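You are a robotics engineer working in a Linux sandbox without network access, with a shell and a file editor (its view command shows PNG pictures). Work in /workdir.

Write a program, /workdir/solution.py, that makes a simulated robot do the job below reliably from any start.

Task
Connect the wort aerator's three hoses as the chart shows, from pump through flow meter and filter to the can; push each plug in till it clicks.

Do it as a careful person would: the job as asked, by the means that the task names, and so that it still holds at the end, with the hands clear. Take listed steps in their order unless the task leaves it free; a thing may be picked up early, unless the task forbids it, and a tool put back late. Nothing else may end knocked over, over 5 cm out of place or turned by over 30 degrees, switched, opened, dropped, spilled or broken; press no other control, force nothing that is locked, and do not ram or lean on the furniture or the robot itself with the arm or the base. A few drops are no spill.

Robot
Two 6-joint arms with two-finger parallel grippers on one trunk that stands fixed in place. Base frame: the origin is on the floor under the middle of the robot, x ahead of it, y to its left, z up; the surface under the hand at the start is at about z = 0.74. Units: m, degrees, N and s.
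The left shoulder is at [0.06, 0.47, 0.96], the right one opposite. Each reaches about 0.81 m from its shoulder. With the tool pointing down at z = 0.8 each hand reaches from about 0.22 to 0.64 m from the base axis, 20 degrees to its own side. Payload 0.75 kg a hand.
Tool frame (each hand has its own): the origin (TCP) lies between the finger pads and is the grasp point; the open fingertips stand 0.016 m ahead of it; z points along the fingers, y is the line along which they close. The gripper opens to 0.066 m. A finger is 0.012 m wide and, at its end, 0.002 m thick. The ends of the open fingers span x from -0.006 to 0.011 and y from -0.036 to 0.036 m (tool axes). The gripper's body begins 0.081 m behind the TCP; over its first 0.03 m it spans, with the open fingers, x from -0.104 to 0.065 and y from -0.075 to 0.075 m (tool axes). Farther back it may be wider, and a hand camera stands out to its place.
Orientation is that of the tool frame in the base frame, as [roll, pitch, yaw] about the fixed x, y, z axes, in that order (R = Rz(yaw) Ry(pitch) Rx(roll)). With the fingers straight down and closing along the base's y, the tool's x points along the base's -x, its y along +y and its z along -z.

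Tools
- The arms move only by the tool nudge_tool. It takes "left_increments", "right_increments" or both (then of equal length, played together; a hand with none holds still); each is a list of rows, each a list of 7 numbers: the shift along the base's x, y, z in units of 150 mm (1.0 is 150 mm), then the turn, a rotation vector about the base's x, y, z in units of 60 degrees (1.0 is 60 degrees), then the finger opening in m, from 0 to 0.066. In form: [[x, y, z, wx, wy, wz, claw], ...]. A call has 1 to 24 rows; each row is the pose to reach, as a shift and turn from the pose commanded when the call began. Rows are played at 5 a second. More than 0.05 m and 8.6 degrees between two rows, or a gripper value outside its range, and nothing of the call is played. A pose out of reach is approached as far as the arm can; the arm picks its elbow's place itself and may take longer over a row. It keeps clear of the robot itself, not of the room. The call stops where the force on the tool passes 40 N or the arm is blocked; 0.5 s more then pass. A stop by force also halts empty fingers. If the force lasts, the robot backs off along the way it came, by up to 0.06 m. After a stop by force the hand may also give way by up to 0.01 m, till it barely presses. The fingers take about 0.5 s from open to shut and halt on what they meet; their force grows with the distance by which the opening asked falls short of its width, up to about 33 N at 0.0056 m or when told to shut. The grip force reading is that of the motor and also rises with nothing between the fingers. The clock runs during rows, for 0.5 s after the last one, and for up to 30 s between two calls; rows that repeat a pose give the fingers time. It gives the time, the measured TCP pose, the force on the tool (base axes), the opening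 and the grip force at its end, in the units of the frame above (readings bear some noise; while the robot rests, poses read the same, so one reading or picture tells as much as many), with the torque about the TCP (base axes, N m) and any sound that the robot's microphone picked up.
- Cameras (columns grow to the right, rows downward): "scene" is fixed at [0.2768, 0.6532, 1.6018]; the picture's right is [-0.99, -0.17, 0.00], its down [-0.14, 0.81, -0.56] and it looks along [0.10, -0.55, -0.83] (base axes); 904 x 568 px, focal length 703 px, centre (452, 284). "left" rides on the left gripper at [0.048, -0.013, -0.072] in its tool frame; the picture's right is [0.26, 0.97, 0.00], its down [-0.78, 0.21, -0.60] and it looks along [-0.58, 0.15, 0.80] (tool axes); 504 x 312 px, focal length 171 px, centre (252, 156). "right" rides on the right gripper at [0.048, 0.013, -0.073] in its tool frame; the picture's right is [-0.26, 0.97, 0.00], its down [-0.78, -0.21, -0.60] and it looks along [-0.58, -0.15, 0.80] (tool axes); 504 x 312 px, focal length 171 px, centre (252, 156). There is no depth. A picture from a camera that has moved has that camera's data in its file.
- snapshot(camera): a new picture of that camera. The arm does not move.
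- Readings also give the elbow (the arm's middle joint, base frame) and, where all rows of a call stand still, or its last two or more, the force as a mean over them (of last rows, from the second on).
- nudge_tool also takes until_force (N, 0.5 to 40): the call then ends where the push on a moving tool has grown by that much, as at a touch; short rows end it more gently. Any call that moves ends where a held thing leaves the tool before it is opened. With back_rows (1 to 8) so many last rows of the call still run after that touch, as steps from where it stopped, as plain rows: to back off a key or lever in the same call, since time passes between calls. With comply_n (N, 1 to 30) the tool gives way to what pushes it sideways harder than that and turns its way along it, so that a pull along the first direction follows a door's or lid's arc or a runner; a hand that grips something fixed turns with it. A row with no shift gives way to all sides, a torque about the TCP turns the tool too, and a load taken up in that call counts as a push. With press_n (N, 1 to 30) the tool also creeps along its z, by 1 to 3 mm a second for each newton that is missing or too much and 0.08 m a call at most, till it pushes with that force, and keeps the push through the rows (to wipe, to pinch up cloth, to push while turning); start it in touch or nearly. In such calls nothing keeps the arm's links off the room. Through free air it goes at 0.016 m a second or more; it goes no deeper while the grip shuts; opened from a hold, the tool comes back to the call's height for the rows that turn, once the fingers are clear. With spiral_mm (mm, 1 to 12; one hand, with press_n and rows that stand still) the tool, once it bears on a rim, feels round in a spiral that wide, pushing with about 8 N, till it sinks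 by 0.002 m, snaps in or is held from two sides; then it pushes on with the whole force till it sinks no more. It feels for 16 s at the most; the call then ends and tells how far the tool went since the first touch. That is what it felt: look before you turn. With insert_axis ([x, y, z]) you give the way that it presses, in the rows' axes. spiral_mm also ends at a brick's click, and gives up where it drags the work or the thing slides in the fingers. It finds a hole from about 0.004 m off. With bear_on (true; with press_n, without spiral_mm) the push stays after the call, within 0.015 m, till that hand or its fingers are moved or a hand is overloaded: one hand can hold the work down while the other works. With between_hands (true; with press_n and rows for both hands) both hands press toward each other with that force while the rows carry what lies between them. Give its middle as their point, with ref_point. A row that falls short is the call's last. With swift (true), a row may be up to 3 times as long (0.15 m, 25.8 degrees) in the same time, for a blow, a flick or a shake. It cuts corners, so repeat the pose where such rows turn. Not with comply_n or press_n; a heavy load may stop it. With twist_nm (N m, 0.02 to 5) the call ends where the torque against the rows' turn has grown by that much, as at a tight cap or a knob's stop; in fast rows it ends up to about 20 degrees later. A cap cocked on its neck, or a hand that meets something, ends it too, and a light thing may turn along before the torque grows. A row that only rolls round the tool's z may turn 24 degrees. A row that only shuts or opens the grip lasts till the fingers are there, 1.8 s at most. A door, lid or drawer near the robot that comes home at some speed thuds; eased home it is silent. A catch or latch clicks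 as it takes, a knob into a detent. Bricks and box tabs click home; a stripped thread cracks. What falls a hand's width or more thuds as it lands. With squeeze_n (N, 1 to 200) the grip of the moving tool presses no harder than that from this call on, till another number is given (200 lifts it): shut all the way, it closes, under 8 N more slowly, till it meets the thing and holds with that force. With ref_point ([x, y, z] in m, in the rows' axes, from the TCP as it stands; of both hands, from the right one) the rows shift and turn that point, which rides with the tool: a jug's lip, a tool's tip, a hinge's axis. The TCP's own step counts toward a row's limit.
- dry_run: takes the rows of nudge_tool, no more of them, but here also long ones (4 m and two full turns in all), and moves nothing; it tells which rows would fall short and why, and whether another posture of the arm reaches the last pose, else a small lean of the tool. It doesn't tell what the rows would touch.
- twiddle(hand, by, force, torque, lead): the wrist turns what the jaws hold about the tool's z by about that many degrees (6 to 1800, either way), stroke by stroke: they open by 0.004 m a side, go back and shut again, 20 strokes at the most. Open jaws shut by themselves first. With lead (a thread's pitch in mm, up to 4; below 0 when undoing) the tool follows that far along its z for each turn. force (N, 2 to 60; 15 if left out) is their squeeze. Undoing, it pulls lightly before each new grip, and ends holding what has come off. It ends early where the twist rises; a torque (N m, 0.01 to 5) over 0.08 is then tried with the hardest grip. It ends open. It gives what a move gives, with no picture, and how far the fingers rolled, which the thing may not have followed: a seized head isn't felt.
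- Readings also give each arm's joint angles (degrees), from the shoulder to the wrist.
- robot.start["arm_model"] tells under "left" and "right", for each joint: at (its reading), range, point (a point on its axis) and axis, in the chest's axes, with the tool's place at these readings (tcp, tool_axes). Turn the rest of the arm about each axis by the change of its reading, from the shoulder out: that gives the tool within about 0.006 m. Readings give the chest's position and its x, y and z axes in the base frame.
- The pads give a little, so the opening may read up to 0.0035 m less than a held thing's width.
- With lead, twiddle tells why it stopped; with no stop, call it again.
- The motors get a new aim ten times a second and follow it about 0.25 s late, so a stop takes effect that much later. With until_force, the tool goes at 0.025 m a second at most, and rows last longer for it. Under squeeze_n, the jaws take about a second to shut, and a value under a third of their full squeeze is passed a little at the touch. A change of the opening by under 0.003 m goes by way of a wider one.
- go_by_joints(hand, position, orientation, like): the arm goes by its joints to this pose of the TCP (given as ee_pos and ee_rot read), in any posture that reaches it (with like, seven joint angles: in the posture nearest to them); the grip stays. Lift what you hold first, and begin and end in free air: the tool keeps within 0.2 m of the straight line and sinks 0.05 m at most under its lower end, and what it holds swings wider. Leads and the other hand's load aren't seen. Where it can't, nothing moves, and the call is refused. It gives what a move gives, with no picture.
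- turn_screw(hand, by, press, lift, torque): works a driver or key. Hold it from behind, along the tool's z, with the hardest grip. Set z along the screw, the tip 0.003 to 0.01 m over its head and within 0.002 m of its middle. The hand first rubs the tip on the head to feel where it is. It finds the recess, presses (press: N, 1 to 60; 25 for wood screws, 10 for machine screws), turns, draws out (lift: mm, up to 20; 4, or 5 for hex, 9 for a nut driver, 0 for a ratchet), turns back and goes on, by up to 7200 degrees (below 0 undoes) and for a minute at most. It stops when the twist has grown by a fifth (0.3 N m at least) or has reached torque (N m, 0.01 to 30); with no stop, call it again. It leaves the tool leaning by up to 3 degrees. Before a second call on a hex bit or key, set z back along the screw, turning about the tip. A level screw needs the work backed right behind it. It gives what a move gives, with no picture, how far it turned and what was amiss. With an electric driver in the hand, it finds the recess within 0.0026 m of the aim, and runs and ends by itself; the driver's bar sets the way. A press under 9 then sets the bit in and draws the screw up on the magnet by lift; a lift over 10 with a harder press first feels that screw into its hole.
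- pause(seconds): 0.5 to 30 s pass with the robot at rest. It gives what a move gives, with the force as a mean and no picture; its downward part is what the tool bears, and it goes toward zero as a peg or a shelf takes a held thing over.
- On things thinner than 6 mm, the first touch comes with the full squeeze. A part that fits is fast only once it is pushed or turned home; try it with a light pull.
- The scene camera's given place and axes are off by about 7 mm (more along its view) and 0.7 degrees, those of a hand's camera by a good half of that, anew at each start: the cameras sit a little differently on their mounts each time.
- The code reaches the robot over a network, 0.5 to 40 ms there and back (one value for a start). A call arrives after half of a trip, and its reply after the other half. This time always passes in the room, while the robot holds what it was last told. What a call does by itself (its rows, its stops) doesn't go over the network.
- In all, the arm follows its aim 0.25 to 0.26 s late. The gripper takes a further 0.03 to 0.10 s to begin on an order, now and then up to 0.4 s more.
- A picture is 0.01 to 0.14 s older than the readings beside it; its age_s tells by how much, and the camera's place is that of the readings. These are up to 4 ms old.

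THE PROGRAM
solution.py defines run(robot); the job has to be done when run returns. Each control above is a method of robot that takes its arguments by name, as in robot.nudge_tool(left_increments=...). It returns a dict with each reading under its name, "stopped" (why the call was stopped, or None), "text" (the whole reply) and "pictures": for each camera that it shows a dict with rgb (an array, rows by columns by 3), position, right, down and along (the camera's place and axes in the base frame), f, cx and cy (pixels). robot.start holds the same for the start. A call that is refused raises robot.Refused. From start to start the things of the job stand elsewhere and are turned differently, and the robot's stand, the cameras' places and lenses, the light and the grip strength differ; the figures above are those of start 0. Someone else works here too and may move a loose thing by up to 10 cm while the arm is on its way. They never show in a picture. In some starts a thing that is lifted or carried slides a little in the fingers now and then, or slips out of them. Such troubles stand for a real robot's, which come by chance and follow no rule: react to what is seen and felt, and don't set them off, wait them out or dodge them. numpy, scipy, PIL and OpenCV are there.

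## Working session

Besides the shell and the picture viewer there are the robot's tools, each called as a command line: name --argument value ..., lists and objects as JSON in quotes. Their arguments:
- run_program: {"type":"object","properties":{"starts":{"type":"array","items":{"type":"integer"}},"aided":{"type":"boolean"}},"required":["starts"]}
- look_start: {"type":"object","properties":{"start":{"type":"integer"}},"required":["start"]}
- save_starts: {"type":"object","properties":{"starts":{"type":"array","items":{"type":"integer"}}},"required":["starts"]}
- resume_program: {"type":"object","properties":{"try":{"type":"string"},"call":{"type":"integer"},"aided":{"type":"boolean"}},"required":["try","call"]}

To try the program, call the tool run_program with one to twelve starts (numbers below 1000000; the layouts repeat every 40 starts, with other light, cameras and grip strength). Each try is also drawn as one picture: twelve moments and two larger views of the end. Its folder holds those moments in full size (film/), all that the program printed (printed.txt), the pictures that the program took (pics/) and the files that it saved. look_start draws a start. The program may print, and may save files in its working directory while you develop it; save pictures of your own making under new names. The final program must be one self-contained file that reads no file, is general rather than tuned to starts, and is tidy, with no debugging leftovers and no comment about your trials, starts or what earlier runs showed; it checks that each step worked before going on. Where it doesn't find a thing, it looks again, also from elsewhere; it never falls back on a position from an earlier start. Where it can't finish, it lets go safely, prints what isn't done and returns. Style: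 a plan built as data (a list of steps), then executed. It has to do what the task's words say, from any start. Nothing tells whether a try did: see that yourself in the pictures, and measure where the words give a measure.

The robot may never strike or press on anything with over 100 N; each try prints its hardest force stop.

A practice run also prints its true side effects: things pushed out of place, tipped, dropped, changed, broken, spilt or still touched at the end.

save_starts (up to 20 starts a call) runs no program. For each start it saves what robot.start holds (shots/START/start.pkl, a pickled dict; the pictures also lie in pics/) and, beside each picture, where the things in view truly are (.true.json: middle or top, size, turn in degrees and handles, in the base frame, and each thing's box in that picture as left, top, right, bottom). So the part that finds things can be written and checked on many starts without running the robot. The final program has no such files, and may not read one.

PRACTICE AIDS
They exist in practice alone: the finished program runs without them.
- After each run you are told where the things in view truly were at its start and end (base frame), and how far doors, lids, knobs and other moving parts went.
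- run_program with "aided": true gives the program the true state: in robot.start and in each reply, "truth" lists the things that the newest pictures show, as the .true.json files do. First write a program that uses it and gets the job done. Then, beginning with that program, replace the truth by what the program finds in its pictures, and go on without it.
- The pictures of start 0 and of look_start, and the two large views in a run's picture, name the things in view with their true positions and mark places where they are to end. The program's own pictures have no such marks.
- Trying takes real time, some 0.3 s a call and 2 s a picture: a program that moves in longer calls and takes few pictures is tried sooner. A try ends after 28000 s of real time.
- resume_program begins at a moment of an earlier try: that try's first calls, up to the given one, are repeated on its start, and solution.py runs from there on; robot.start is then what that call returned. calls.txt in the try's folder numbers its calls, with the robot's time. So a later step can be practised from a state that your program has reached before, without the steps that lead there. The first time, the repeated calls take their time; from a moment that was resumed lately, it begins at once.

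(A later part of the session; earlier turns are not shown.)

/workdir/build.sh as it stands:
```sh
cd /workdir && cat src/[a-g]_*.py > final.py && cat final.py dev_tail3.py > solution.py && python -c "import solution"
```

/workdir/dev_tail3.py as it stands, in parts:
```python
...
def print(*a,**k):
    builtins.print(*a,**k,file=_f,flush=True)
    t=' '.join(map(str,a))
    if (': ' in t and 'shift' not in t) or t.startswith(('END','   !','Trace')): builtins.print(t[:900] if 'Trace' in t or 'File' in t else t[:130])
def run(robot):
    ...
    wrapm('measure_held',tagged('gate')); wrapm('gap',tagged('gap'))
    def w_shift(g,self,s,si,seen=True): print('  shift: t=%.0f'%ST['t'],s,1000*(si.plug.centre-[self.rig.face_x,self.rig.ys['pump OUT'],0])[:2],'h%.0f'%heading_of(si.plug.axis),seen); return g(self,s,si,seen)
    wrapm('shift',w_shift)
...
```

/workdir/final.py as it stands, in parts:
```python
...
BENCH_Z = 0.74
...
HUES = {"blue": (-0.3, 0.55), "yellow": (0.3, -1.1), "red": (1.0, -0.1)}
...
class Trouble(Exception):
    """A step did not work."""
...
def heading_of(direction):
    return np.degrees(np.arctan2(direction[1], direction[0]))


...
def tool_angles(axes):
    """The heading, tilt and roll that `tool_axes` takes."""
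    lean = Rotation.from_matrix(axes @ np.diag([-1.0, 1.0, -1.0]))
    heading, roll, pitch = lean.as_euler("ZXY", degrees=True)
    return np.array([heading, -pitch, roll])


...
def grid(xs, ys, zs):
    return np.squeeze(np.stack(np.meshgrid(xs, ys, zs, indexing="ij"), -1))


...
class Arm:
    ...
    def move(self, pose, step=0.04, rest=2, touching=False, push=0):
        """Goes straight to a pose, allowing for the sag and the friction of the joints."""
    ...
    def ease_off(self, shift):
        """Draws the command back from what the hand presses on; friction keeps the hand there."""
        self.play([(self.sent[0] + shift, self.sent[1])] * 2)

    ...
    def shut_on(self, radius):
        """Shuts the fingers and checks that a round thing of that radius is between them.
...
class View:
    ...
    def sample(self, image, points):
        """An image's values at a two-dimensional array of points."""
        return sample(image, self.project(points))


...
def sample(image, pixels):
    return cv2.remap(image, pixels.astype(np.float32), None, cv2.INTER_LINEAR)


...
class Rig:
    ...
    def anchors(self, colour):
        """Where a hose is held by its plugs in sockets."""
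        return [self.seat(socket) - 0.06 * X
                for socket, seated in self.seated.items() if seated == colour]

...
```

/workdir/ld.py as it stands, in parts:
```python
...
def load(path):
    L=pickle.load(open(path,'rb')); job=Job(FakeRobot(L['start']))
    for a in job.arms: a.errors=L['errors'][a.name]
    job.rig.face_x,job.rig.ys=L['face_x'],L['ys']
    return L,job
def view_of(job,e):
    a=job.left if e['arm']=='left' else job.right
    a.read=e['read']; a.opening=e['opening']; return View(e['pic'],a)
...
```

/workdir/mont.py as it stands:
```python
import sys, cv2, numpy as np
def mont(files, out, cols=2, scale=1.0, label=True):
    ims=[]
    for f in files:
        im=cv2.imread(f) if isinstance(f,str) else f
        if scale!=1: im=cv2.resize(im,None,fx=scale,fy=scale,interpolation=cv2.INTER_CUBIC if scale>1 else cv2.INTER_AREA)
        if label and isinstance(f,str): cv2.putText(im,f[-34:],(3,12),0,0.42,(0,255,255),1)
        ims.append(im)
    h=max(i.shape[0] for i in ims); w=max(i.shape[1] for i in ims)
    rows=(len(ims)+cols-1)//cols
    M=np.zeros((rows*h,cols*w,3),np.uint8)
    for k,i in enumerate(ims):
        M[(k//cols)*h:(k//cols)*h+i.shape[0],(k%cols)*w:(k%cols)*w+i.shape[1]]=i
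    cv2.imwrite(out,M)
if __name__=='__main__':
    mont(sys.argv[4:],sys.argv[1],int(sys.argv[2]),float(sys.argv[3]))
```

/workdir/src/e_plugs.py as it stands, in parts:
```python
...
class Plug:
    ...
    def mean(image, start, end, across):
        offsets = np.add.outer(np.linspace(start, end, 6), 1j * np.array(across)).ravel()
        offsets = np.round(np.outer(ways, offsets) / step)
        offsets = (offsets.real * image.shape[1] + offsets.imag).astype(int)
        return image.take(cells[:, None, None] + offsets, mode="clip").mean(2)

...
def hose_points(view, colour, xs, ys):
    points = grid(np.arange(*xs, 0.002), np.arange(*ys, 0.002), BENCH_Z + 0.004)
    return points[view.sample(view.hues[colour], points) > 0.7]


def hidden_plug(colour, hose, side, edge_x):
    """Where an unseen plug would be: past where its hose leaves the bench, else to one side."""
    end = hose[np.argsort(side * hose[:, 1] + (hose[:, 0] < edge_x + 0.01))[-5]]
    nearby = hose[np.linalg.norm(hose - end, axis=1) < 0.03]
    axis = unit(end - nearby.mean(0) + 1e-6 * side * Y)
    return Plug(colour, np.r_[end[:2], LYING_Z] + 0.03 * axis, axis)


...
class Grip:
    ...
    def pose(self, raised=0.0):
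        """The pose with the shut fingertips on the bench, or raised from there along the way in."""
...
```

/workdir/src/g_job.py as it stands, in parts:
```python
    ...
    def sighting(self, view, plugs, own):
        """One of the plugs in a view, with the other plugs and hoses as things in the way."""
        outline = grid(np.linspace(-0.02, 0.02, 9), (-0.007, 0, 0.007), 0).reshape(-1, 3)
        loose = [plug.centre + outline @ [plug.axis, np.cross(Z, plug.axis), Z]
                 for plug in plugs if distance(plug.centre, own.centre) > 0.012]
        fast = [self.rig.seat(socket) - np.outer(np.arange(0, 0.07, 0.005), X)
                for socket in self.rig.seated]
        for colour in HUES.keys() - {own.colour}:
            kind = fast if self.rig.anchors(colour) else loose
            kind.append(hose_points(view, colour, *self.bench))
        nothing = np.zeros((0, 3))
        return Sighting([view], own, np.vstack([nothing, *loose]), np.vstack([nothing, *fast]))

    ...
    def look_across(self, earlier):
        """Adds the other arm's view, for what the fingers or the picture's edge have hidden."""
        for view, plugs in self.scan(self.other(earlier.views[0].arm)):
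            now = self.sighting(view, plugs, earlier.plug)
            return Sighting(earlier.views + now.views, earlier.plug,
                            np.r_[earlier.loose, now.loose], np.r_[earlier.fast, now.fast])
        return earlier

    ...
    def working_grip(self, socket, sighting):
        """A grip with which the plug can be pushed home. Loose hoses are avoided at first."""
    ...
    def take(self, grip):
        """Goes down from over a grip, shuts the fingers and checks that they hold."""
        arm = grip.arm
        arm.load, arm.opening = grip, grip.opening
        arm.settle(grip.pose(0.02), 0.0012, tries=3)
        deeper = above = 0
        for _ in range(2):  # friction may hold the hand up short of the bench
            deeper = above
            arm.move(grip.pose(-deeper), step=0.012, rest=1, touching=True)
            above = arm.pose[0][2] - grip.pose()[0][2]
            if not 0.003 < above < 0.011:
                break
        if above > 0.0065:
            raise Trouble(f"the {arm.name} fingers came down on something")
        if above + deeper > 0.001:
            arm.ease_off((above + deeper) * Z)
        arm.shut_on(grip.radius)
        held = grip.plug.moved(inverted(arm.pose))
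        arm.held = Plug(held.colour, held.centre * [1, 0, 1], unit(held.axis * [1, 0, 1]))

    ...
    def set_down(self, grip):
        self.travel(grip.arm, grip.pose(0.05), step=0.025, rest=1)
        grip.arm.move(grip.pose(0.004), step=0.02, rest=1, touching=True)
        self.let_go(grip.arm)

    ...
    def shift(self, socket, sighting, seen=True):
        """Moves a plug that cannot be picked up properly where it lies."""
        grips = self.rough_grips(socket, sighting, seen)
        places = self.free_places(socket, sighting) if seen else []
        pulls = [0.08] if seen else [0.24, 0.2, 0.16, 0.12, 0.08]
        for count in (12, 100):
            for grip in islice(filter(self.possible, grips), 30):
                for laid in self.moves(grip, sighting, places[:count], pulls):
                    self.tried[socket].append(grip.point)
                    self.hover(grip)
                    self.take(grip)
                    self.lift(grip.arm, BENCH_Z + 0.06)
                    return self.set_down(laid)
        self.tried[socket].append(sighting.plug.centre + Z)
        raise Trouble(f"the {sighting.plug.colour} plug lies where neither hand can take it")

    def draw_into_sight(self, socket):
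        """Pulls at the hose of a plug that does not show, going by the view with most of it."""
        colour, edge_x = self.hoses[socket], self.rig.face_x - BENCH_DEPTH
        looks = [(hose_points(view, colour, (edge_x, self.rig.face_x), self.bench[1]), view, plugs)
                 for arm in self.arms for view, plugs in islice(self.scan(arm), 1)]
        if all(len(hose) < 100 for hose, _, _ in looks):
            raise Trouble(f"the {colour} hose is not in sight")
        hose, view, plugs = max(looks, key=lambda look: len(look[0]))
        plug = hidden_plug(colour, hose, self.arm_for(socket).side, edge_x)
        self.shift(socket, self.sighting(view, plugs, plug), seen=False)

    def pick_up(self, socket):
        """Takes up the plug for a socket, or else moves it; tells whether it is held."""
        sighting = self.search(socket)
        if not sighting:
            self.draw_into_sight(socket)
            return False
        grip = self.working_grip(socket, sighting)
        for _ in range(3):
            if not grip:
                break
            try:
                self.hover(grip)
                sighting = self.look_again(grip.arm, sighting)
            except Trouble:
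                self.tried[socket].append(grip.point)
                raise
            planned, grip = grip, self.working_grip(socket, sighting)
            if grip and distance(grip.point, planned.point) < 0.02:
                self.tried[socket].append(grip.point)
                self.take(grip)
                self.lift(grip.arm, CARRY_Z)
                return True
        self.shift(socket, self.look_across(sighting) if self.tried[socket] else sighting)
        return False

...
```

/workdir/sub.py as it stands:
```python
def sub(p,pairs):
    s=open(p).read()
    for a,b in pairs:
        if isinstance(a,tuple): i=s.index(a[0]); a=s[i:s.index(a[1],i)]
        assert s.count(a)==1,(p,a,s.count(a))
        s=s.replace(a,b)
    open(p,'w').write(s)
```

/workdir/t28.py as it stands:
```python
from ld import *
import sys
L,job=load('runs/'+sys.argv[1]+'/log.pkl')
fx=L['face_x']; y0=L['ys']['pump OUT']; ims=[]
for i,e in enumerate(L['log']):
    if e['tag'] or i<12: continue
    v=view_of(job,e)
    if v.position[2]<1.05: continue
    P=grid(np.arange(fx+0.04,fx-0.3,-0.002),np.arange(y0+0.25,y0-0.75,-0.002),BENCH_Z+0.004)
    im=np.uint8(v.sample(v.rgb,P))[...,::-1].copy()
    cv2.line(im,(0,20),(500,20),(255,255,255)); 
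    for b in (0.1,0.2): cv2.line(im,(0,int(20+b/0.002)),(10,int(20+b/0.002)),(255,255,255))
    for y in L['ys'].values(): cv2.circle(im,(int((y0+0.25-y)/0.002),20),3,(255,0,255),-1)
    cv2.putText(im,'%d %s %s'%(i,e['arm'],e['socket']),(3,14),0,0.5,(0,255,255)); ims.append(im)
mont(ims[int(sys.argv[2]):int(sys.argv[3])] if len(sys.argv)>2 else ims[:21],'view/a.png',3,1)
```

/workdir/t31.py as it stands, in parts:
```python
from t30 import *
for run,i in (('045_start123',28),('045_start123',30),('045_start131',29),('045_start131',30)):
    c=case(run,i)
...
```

```bash
cd /workdir && python - <<'E'
from sub import sub
sub('src/g_job.py',[
('''        """Moves a plug that cannot be picked up properly where it lies."""
''','''        """Moves a plug that cannot be picked up properly where it lies; False if there is no way."""
'''),
('''                    return self.set_down(laid)
        self.tried[socket].append(sighting.plug.centre + Z)
        raise Trouble(f"the {sighting.plug.colour} plug lies where neither hand can take it")
''','''                    self.set_down(laid)
                    return True
        return False
'''),
('''    def draw_into_sight(self, socket):
        """Pulls at the hose of a plug that does not show, going by the view with most of it."""
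''','''    def draw_out(self, socket):
        """Pulls at the hose of a plug that is out of sight or reach, where most of it shows."""
'''),
('''        self.shift(socket, self.sighting(view, plugs, plug), seen=False)
''','''        if not self.shift(socket, self.sighting(view, plugs, plug), seen=False):
            self.tried[socket].append(plug.centre)
            raise Trouble(f"the {colour} plug lies where neither hand can take it")
'''),
('''        if not sighting:
            self.draw_into_sight(socket)
            return False
        grip = self.working_grip(socket, sighting)
''','''        grip = sighting and self.working_grip(socket, sighting)
'''),
('''        self.shift(socket, self.look_across(sighting) if self.tried[socket] else sighting)
''','''        if not sighting or not self.shift(socket, self.look_across(sighting)):
            self.draw_out(socket)
'''),
('''Moves a plug that cannot be picked up properly where it lies; False if there is no way.''','''Moves a plug that cannot be picked up properly where it lies, if there is a way.'''),
])
sub('dev_tail3.py',[("'h%.0f'%heading_of(si.plug.axis),seen); return","'h%.0f'%heading_of(si.plug.axis),seen,*([] if seen else [print('  draw out: t=%.0f'%ST['t'])])); return")])
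E
sh build.sh; awk 'length>100' final.py
```

```text
(no output)
```

run_program --starts '[83,132,133,134,135,136,137,138]'

```text
start 83: the program ran to its end; ended at 518 s after 314 calls; force stops 0; side effects: none; picture: runs/047_start83/film.png
truly, at the start (base frame, m): yellow hose middle [0.317, 0.121, 0.744]; hose plug middle [0.34, 0.382, 0.748], turned 177.0 degrees; hose plug middle [0.316, -0.141, 0.748], turned -2.0 degrees; red hose middle [0.486, 0.093, 0.746]; hose plug middle [0.513, 0.347, 0.748], turned 173.0 degrees; hose plug middle [0.52, -0.161, 0.748], turned 2.0 degrees; blue hose middle [0.502, -0.033, 0.744]; hose plug middle [0.561, 0.221, 0.748], turned 175.0 degrees; hose plug middle [0.471, -0.291, 0.748], turned -6.0 degrees
truly, at the end (base frame, m): yellow hose middle [0.448, -0.064, 0.766]; hose plug middle [0.556, 0.105, 0.79], turned 86.0 degrees; hose plug middle [0.556, -0.24, 0.79], turned -104.0 degrees; red hose middle [0.441, 0.063, 0.764]; hose plug middle [0.556, 0.175, 0.79], turned 88.0 degrees; hose plug middle [0.556, -0.08, 0.79], turned 90.0 degrees; blue hose middle [0.446, 0.142, 0.763]; hose plug middle [0.556, 0.32, 0.79], turned 89.0 degrees; hose plug middle [0.556, -0.01, 0.79], turned 92.0 degrees
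  held:  [-6.1  0.2  4.5] pitch 0.4
   ! 302.7 left None stopped in row 6 (left hand): the arm was blocked o0
plug into filter IN: the left arm stopped: stopped in row 6 (left hand): the arm was blocked; the commanded pose is now the measur
  push_on: t=461 pump OUT 2.6
END t=518 6 snaps 6 pics 51 cpu 41

start 132: the program ran to its end; ended at 399 s after 239 calls; force stops 0; side effects: none; picture: runs/047_start132/film.png
truly, at the start (base frame, m): yellow hose middle [0.463, 0.118, 0.746]; hose plug middle [0.435, 0.378, 0.748], turned -177.0 degrees; hose plug middle [0.502, -0.14, 0.748], turned -2.0 degrees; red hose middle [0.361, 0.17, 0.744]; hose plug middle [0.35, 0.431, 0.748], turned -176.0 degrees; hose plug middle [0.395, -0.09, 0.748], turned 6.0 degrees; blue hose middle [0.47, -0.043, 0.744]; hose plug middle [0.481, 0.216, 0.748], turned -174.0 degrees; hose plug middle [0.488, -0.302, 0.748], turned 2.0 degrees
truly, at the end (base frame, m): yellow hose middle [0.445, 0.158, 0.765]; hose plug middle [0.556, 0.32, 0.79], turned 89.0 degrees; hose plug middle [0.556, -0.01, 0.79], turned -93.0 degrees; red hose middle [0.448, -0.066, 0.769]; hose plug middle [0.556, 0.105, 0.79], turned 89.0 degrees; hose plug middle [0.556, -0.24, 0.79], turned -88.0 degrees; blue hose middle [0.433, 0.044, 0.76]; hose plug middle [0.556, 0.175, 0.79], turned -85.0 degrees; hose plug middle [0.556, -0.08, 0.79], turned 103.0 degrees
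END t=399 6 snaps 6 pics 44 cpu 31

start 133: the program ran to its end; ended at 397 s after 241 calls; force stops 0; side effects: none; picture: runs/047_start133/film.png
truly, at the start (base frame, m): yellow hose middle [0.323, 0.091, 0.744]; hose plug middle [0.351, 0.351, 0.748], turned 176.0 degrees; hose plug middle [0.318, -0.171, 0.748], turned -3.0 degrees; red hose middle [0.493, 0.003, 0.744]; hose plug middle [0.446, 0.26, 0.748], turned -168.0 degrees; hose plug middle [0.563, -0.25, 0.748], turned 14.0 degrees; blue hose middle [0.378, -0.003, 0.744]; hose plug middle [0.397, 0.258, 0.748], turned 178.0 degrees; hose plug middle [0.381, -0.265, 0.748], turned -1.0 degrees
truly, at the end (base frame, m): yellow hose middle [0.448, -0.167, 0.767]; hose plug middle [0.556, 0.005, 0.79], turned -85.0 degrees; hose plug middle [0.556, -0.34, 0.79], turned -102.0 degrees; red hose middle [0.446, 0.055, 0.762]; hose plug middle [0.556, 0.22, 0.79], turned 87.0 degrees; hose plug middle [0.556, -0.11, 0.79], turned -105.0 degrees; blue hose middle [0.432, -0.053, 0.762]; hose plug middle [0.556, 0.075, 0.79], turned -80.0 degrees; hose plug middle [0.556, -0.18, 0.79], turned 91.0 degrees; funnel lid middle [0.405, 0.65, 0.752], turned -90.0 degrees
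END t=397 6 snaps 6 pics 48 cpu 32

start 134: the program ran to its end; ended at 438 s after 264 calls; force stops 0; side effects: none; picture: runs/047_start134/film.png
truly, at the start (base frame, m): yellow hose middle [0.288, 0.039, 0.744]; hose plug middle [0.294, 0.3, 0.748], turned -180.0 degrees; hose plug middle [0.304, -0.223, 0.748], turned 2.0 degrees; red hose middle [0.385, -0.038, 0.744]; hose plug middle [0.396, 0.223, 0.748], turned 179.0 degrees; hose plug middle [0.395, -0.3, 0.748], turned 1.0 degrees; blue hose middle [0.484, -0.118, 0.744]; hose plug middle [0.448, 0.142, 0.748], turned -170.0 degrees; hose plug middle [0.542, -0.373, 0.748], turned 11.0 degrees; hose chart middle [0.728, 0.124, 0.898], turned -91.0 degrees
truly, at the end (base frame, m): yellow hose middle [0.398, -0.115, 0.769]; hose plug middle [0.506, 0.055, 0.79], turned 77.0 degrees; hose plug middle [0.506, -0.29, 0.79], turned -91.0 degrees; red hose middle [0.383, -0.006, 0.761]; hose plug middle [0.506, 0.125, 0.79], turned -79.0 degrees; hose plug middle [0.506, -0.13, 0.79], turned 95.0 degrees; blue hose middle [0.395, 0.106, 0.766]; hose plug middle [0.505, 0.27, 0.79], turned 88.0 degrees; hose plug middle [0.506, -0.06, 0.79], turned -92.0 degrees
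END t=438 6 snaps 6 pics 46 cpu 35

start 135: the program ran to its end; ended at 387 s after 236 calls; force stops 0; side effects: none; picture: runs/047_start135/film.png
truly, at the start (base frame, m): yellow hose middle [0.367, 0.17, 0.744]; hose plug middle [0.422, 0.425, 0.748], turned 170.0 degrees; hose plug middle [0.335, -0.09, 0.748], turned -9.0 degrees; red hose middle [0.54, 0.015, 0.744]; hose plug middle [0.557, 0.276, 0.748], turned 178.0 degrees; hose plug middle [0.544, -0.247, 0.748], turned -1.0 degrees; blue hose middle [0.47, -0.016, 0.744]; hose plug middle [0.49, 0.245, 0.748], turned 177.0 degrees; hose plug middle [0.473, -0.278, 0.748], turned -2.0 degrees
truly, at the end (base frame, m): yellow hose middle [0.447, -0.066, 0.768]; hose plug middle [0.555, 0.105, 0.79], turned 74.0 degrees; hose plug middle [0.556, -0.24, 0.79], turned -93.0 degrees; red hose middle [0.444, 0.158, 0.765]; hose plug middle [0.556, 0.32, 0.789], turned 87.0 degrees; hose plug middle [0.556, -0.01, 0.79], turned -96.0 degrees; blue hose middle [0.433, 0.044, 0.76]; hose plug middle [0.556, 0.175, 0.79], turned -55.0 degrees; hose plug middle [0.556, -0.08, 0.79], turned 101.0 degrees
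END t=387 6 snaps 6 pics 44 cpu 30

start 136: the program ran to its end; ended at 465 s after 285 calls; force stops 0; side effects: none; picture: runs/047_start136/film.png
truly, at the start (base frame, m): yellow hose middle [0.33, 0.081, 0.744]; hose plug middle [0.384, 0.337, 0.748], turned 170.0 degrees; hose plug middle [0.3, -0.179, 0.748], turned -8.0 degrees; red hose middle [0.446, 0.07, 0.744]; hose plug middle [0.459, 0.331, 0.748], turned 179.0 degrees; hose plug middle [0.455, -0.192, 0.748], turned 0.0 degrees; blue hose middle [0.488, -0.021, 0.744]; hose plug middle [0.508, 0.24, 0.748], turned 177.0 degrees; hose plug middle [0.491, -0.283, 0.748], turned -2.0 degrees
truly, at the end (base frame, m): yellow hose middle [0.397, -0.115, 0.769]; hose plug middle [0.506, 0.055, 0.79], turned 41.0 degrees; hose plug middle [0.506, -0.29, 0.79], turned -85.0 degrees; red hose middle [0.382, -0.003, 0.762]; hose plug middle [0.506, 0.125, 0.79], turned -90.0 degrees; hose plug middle [0.506, -0.13, 0.79], turned 95.0 degrees; blue hose middle [0.395, 0.102, 0.763]; hose plug middle [0.506, 0.27, 0.79], turned 92.0 degrees; hose plug middle [0.506, -0.06, 0.79], turned 127.0 degrees
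END t=465 6 snaps 6 pics 49 cpu 40

start 137: the program ran to its end; ended at 401 s after 242 calls; force stops 0; side effects: none; picture: runs/047_start137/film.png
truly, at the start (base frame, m): yellow hose middle [0.269, 0.018, 0.744]; hose plug middle [0.269, 0.28, 0.748], turned -178.0 degrees; hose plug middle [0.293, -0.242, 0.748], turned 4.0 degrees; red hose middle [0.329, -0.004, 0.744]; hose plug middle [0.342, 0.257, 0.748], turned 179.0 degrees; hose plug middle [0.339, -0.266, 0.748], turned 1.0 degrees; blue hose middle [0.446, -0.022, 0.744]; hose plug middle [0.449, 0.239, 0.748], turned -179.0 degrees; hose plug middle [0.466, -0.283, 0.748], turned 2.0 degrees
truly, at the end (base frame, m): yellow hose middle [0.397, -0.215, 0.769]; hose plug middle [0.506, -0.045, 0.79], turned -83.0 degrees; hose plug middle [0.506, -0.39, 0.79], turned -83.0 degrees; red hose middle [0.382, -0.103, 0.762]; hose plug middle [0.506, 0.025, 0.79], turned -87.0 degrees; hose plug middle [0.506, -0.23, 0.79], turned 92.0 degrees; blue hose middle [0.396, 0.005, 0.762]; hose plug middle [0.506, 0.17, 0.79], turned 84.0 degrees; hose plug middle [0.506, -0.16, 0.79], turned -96.0 degrees; funnel lid middle [0.355, 0.6, 0.752], turned -90.0 degrees
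END t=401 6 snaps 6 pics 45 cpu 31

start 138: the program ran to its end; ended at 432 s after 261 calls; force stops 0; side effects: none; picture: runs/047_start138/film.png
truly, at the start (base frame, m): yellow hose middle [0.335, 0.069, 0.744]; hose plug middle [0.335, 0.331, 0.748], turned -178.0 degrees; hose plug middle [0.358, -0.191, 0.748], turned 3.0 degrees; red hose middle [0.513, 0.132, 0.744]; hose plug middle [0.536, 0.392, 0.748], turned 177.0 degrees; hose plug middle [0.512, -0.13, 0.748], turned -2.0 degrees; blue hose middle [0.458, 0.055, 0.744]; hose plug middle [0.491, 0.314, 0.748], turned 175.0 degrees; hose plug middle [0.448, -0.207, 0.748], turned -4.0 degrees
truly, at the end (base frame, m): yellow hose middle [0.448, -0.065, 0.768]; hose plug middle [0.556, 0.105, 0.79], turned 69.0 degrees; hose plug middle [0.556, -0.24, 0.79], turned -91.0 degrees; red hose middle [0.444, 0.156, 0.766]; hose plug middle [0.556, 0.32, 0.79], turned 89.0 degrees; hose plug middle [0.555, -0.01, 0.79], turned 96.0 degrees; blue hose middle [0.433, 0.045, 0.76]; hose plug middle [0.556, 0.175, 0.79], turned -89.0 degrees; hose plug middle [0.556, -0.08, 0.79], turned 114.0 degrees
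END t=432 6 snaps 6 pics 47 cpu 34
```

```bash
cd /workdir && cut -c1-200 runs/047_start83/dev.txt | grep -v gentle | sed -n 1,60p; python - <<'E'
from ld import *
L,job=load('runs/047_start83/log.pkl'); o=np.array([L['face_x'],L['ys']['pump OUT'],BENCH_Z])
np.set_printoptions(precision=1)
for c in L['calls']:
    if 290<c['t']<316: print('%.1f'%c['t'],c['arm'],1000*(c['pose'][0]-o),tool_angles(c['pose'][1]),c['F'],'w %.1f'%(1000*c['w']),c['stopped'] and c['stopped'][:50])
E
python t28.py 047_start83 0 15; grep -h zs runs/047_*/dev.txt | awk 'NF>=9' | head -30
```

```text
pump OUT blue t=60
  shift: t=70 pump OUT [  -3.2 -100.4] h82 True
  zs [20.3 20.2  3.8  3.7  3.8  3.8  3.6  3.7]
  take t=95 left r8 [  -3.7 -103.9] h97 t-15 r-24 o36 off [5.6 1.3 3.7] w 14.4 F 33
  set down [-70.9  96.6] h75
  zs [20.3 18.4 19.9  1.4  1.4  1.8  1.9  1.7]
  take t=131 left r8 [-68.7 102.9] h76 t32 r0 o30 off [1.3 0.2 1.7] w 14.3 F 33
  held [-0.3  0.   0. ] pitch -0.4
  press t=150 True ['snap'] [-10.3   0.6  -0.2] [-6.5  0.6 -0.3] [-2.9  0.7 -0.5] [ 1.   0.9 -0.3] [ 1.   0.8 -0.4]
  gap 0.0
meter IN blue t=156
  zs [21.2  4.7  4.8  4.9  4.   4.   4.1]
  take t=180 right r8 [ -83.9 -406.4] h-77 t32 r18 o36 off [2.7 0.7 4.1] w 14.5 F 33
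  held [-2.3  0.5  2.6] pitch 3.6
  press t=203 True ['snap'] [-10.6   0.6   0.4] [-6.2  0.6  0.3] [-3.9  0.7 -0.4] [-2.1  0.6 -0.4] [ 0.7  0.5 -0.3] [ 0.4  1.  -0.7]
  gap -0.4
meter OUT red t=207
  zs [17.1 18.5 20.5  4.4  4.3  4.4  3.8  3.5  3.4]
  take t=232 right r8 [ -39.4 -448.6] h-71 t32 r12 o40 off [1.8 0.4 3.4] w 14.6 F 33
  held:  [-6.1  0.2  4.5] pitch 0.4
  press t=252 True ['snap'] [-9.4 -0.1  0.6] [-5.3 -0.4  0.4] [-2.9 -0.2  0.3] [ 1.6 -0.6  0.3] [ 1.9 -0.3  0.3]
  gap -1.0
filter IN red t=257
  shift: t=279 filter IN [-53.4   9.9] h48 True
  zs [20.2 19.4  0.6 -0.1 -0.  -0. ]
  take t=298 left r3 [-157.  -175.4] h98 t10 r0 o24 off [ 0.7  0.4 -0. ] w 4.8 F 33
  set down [-196.1 -245.2] h98
   ! 302.7 left None stopped in row 6 (left hand): the arm was blocked o0
plug into filter IN: the left arm stopped: stopped in row 6 (left hand): the arm was blocked; the commanded pose is now the measured one
  set down [-157.  -175.4] h98
  zs [21.3 19.9  1.2  1.2  1.1  1.2  1.2]
  take t=335 left r8 [-135.1   21.9] h83 t32 r0 o30 off [-0.3 -1.5  1.2] w 14.6 F 33
  held [-0.2  0.4 -0.8] pitch -0.5
  press t=355 True ['snap'] [-10.4   0.8   0.3] [-6.3  1.   0.3] [-3.9  0.7  0.2] [-0.   1.  -0.1] [-0.3  0.7  0.1]
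  gap -0.7
filter OUT yellow t=360
  zs [19.1 20.4 18.6  1.6  1.6  1.6  1.8  1.7]
  take t=382 left r8 [-225.2   58.7] h88 t32 r0 o30 off [ 0.1 -1.5  1.7] w 14.3 F 33
  held [-1.   0.4 -1.2] pitch 2.5
  press t=402 True ['snap'] [-9.6  0.4  0.5] [-5.4  0.8  0.2] [-3.2  1.  -0.2] [ 0.7  1.1 -0.4] [ 0.5  0.6 -0.3]
  gap -0.1
can AIR yellow t=408
  zs [18.7 20.3 18.8  0.4  0.2  0.4  0.5]
  take t=430 right r8 [-251.4 -479.5] h-68 t32 r0 o30 off [2.2 1.8 0.5] w 14.5 F 33
  held [-0.6  0.1  1.8] pitch 1.5
  press t=449 True ['snap'] [-10.3  -0.    0.4] [-6.6 -0.2  0.5] [-1.3 -0.2  0.4] [-1.2 -0.1  0.3]
  gap 0.3
pump OUT blue t=454
  gap 2.6
  push_on: t=461 pump OUT 2.6
  press t=481 True [] [-0.2 -0.2 -0.3] [ 1.7  0.2 -0.4] [ 2.2  0.4 -0.8] [ 3.3  0.9 -0.9] [ 3.7  1.  -1. ] [ 4.   0.4 -1. ]
  gap -0.4
meter IN blue t=486
  gap -0.1
meter OUT red t=495
  gap -0.4
filter IN red t=496
  gap -0.4
filter OUT yellow t=505
  gap -0.1
290.3 left [-158.3 -175.1   39.8] [98.  10.6  0.1] [-2.1, 0.5, 2.4] w 24.2 None
291.2 left [-157.2 -175.6   38.9] [97.8 10.   0.3] [-2.5, 2.9, 2.3] w 24.2 None
292.6 left [-156.4 -176.3   20.1] [98.2  9.9 -0. ] [-1.3, 2.1, 3.0] w 24.2 None
295.1 left [-158.1 -176.9   19.4] [97.8  9.9 -0.2] [2.5, -1.7, 5.8] w 5.1 None
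296.4 left [-156.1 -175.5   19.5] [98.1  9.9 -0.3] [-2.3, 2.1, 2.4] w 8.5 None
297.9 left [-156.3 -175.5   19.5] [98.1  9.9 -0.2] [-1.0, 1.6, 4.0] w 4.8 None
299.3 left [-156.  -175.5   58.1] [98.1 10.1 -0. ] [1.3, -2.3, -5.2] w 4.8 None
301.0 left [-159.2 -213.6   69.7] [101.9  11.   -0.9] [1.0, 14.6, 1.0] w 4.8 None
302.7 left [-154.8 -205.    27.4] [103.1  11.8  -1.3] [4.6, 0.6, -4.1] w 4.8 stopped in row 6 (left hand): the arm was blocked;
304.2 left [-156.3 -217.4   66.3] [102.6   9.8  -1.5] [9.3, 8.1, -4.2] w 4.8 None
305.6 left [-172.2 -203.9   77.2] [95.4  7.2 -0.3] [13.2, -2.4, -4.1] w 4.8 None
307.5 left [-172.  -192.4   30.1] [96.2  8.6  0.3] [2.1, 1.3, 3.6] w 4.8 None
309.0 left [-175.3 -194.5   29. ] [96.2  8.6  0.6] [-1.3, 1.4, 1.9] w 16.6 None
310.6 left [-193.5 -213.    61.5] [94.3  7.8  1.7] [1.0, -1.0, -5.4] w 16.6 None
311.5 left [-191.3 -215.3  105.6] [94.4  7.7  1.4] [1.1, -0.6, -5.1] w 16.6 None
313.0 left [-191.3 -216.2  108.3] [94.2  7.5  1.2] [3.9, -2.9, -4.7] w 65.9 None
  zs [21.3 18.3 20.4  2.   1.9  1.9  2.   2. ]
  zs [17.1 18.4 19.8  4.4  0.9  1.   2.6  3.   2.9]
  zs [17.4 20.8 18.1  3.9  2.   1.9  1.8  1.7  1.5]
  zs [19.5 17.4 17.8  4.4  2.2  2.3  2.2  2.2  2.2]
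  zs [17.7 20.5  3.3  3.1  3.3  3.3  3.3  3.6  3.6]
  zs [16.7 17.4 20.9  4.4  2.   2.1  4.9  4.1  4. ]
  zs [21.5 17.8 21.4  6.7  5.9  6.6  6.8  6.6  6.8]
  zs [18.8 20.  19.   3.2  1.8  1.8  1.8  1.8  1.8]
  zs [19.6 20.8 19.8  2.2  2.2  2.4  2.5  2.4]
  zs [19.2 20.1 20.8  3.   2.8  3.   3.1  2.9  2.9]
  zs [22.  19.5 20.8  4.2  4.1  4.2  3.6  4.6  4.6]
  zs [19.  18.  19.2  2.3  2.2  2.3  2.3  2.1]
  zs [20.3 20.2  3.8  3.7  3.8  3.8  3.6  3.7]
  zs [20.3 18.4 19.9  1.4  1.4  1.8  1.9  1.7]
  zs [17.1 18.5 20.5  4.4  4.3  4.4  3.8  3.5  3.4]
  zs [19.1 20.4 18.6  1.6  1.6  1.6  1.8  1.7]
```

View /workdir/view/a.png

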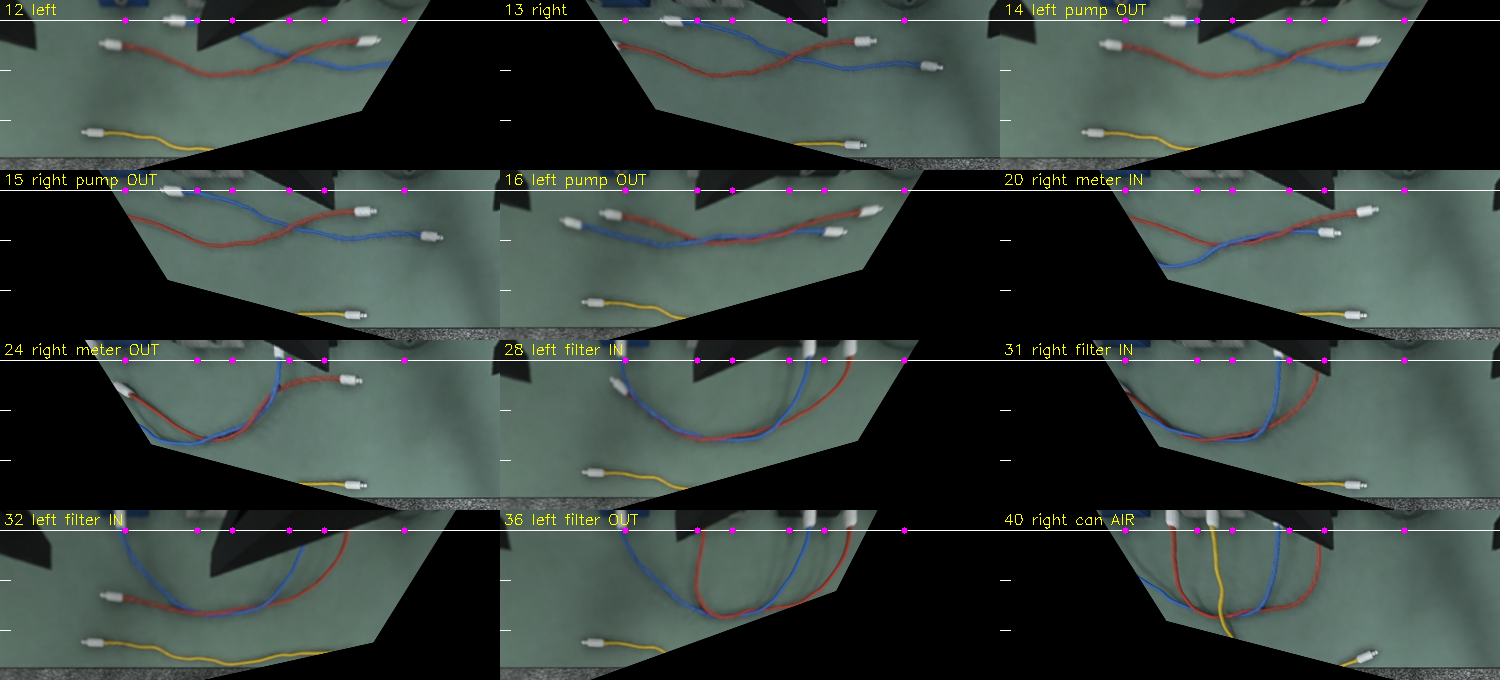

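```bash
cd /workdir && python - <<'E'
from sub import sub
sub('src/e_plugs.py',[
('''def hidden_plug(''','''def whole_arc(hose, anchors):
    """Adds the hidden stretches to the visible points of a hose that is plugged in."""
    if len(anchors) < 2 or not len(hose):
        return hose
    hub = np.r_[np.mean(anchors, axis=0)[:2] + [0.03, 0], hose[0, 2]]
    spokes = (hub - hose) @ [1, 1j, 0]
    spokes = spokes[np.argsort(np.angle(spokes))]
    angles = np.arange(*np.angle(spokes[[0, -1]]).clip(-1.3, 1.3), 0.02)
    arc = np.interp(angles, np.angle(spokes), abs(spokes)) * np.exp(1j * angles)
    return np.r_[hose, hub - np.outer(arc.real, X) - np.outer(arc.imag, Y)]


def hidden_plug('''),
])
sub('src/g_job.py',[
('''            kind = fast if self.rig.anchors(colour) else loose
            kind.append(hose_points(view, colour, *self.bench))
''','''            anchors = self.rig.anchors(colour)
            kind = fast if anchors else loose
            kind.append(whole_arc(hose_points(view, colour, *self.bench), anchors))
'''),
(('        deeper = above = 0\n','        arm.shut_on(grip.radius)'),'''        above = 0
        for pushes in (1, 2):  # friction may hold the hand up short of the bench
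            arm.move(grip.pose(-above), step=0.012, rest=1, touching=True)
            above = arm.pose[0][2] - grip.pose()[0][2]
            if not 0.003 < above < 0.011:
                break
        if above > 0.0065:
            raise Trouble(f"the {arm.name} fingers came down on something")
        if above > 0.001:
            arm.ease_off(pushes * above * Z)
'''),
])
E
sh build.sh; cat > t33.py <<'E'
from ld import *
import sys
ims=[]
for run,ii in (('047_start83',(24,28,31,32,36,40)),('045_start131',(27,29,30)),('047_start136',None),('047_start138',None)):
    L,job=load('runs/'+run+'/log.pkl'); fx=L['face_x']; y0=L['ys']['pump OUT']
    ii=ii or [i for i,e in enumerate(L['log']) if len(e['seated'])>=2 and e['tag'] in ('','hover')][-6:]
    for i in ii:
        e=L['log'][i]; v=view_of(job,e); job.rig.seated=dict(e['seated'])
        P=grid(np.arange(fx+0.04,fx-0.3,-0.002),np.arange(y0+0.25,y0-0.75,-0.002),BENCH_Z+0.004)
        im=np.uint8(v.sample(v.rgb,P))[...,::-1].copy()
        for c in HUES:
            an=job.rig.anchors(c)
            if len(an)==2:
                h=hose_points(v,c,*job.bench)
                for p in whole_arc(h,an)[len(h):]: cv2.circle(im,(int((y0+0.25-p[1])/0.002),int((fx+0.04-p[0])/0.002)),0,(255,255,255),-1)
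        cv2.putText(im,'%d %s'%(i,e['tag']),(3,14),0,0.5,(0,255,255)); ims.append(im)
mont(ims,'view/a.png',3,1)
E
python t33.py
```

```text
(no output)
```

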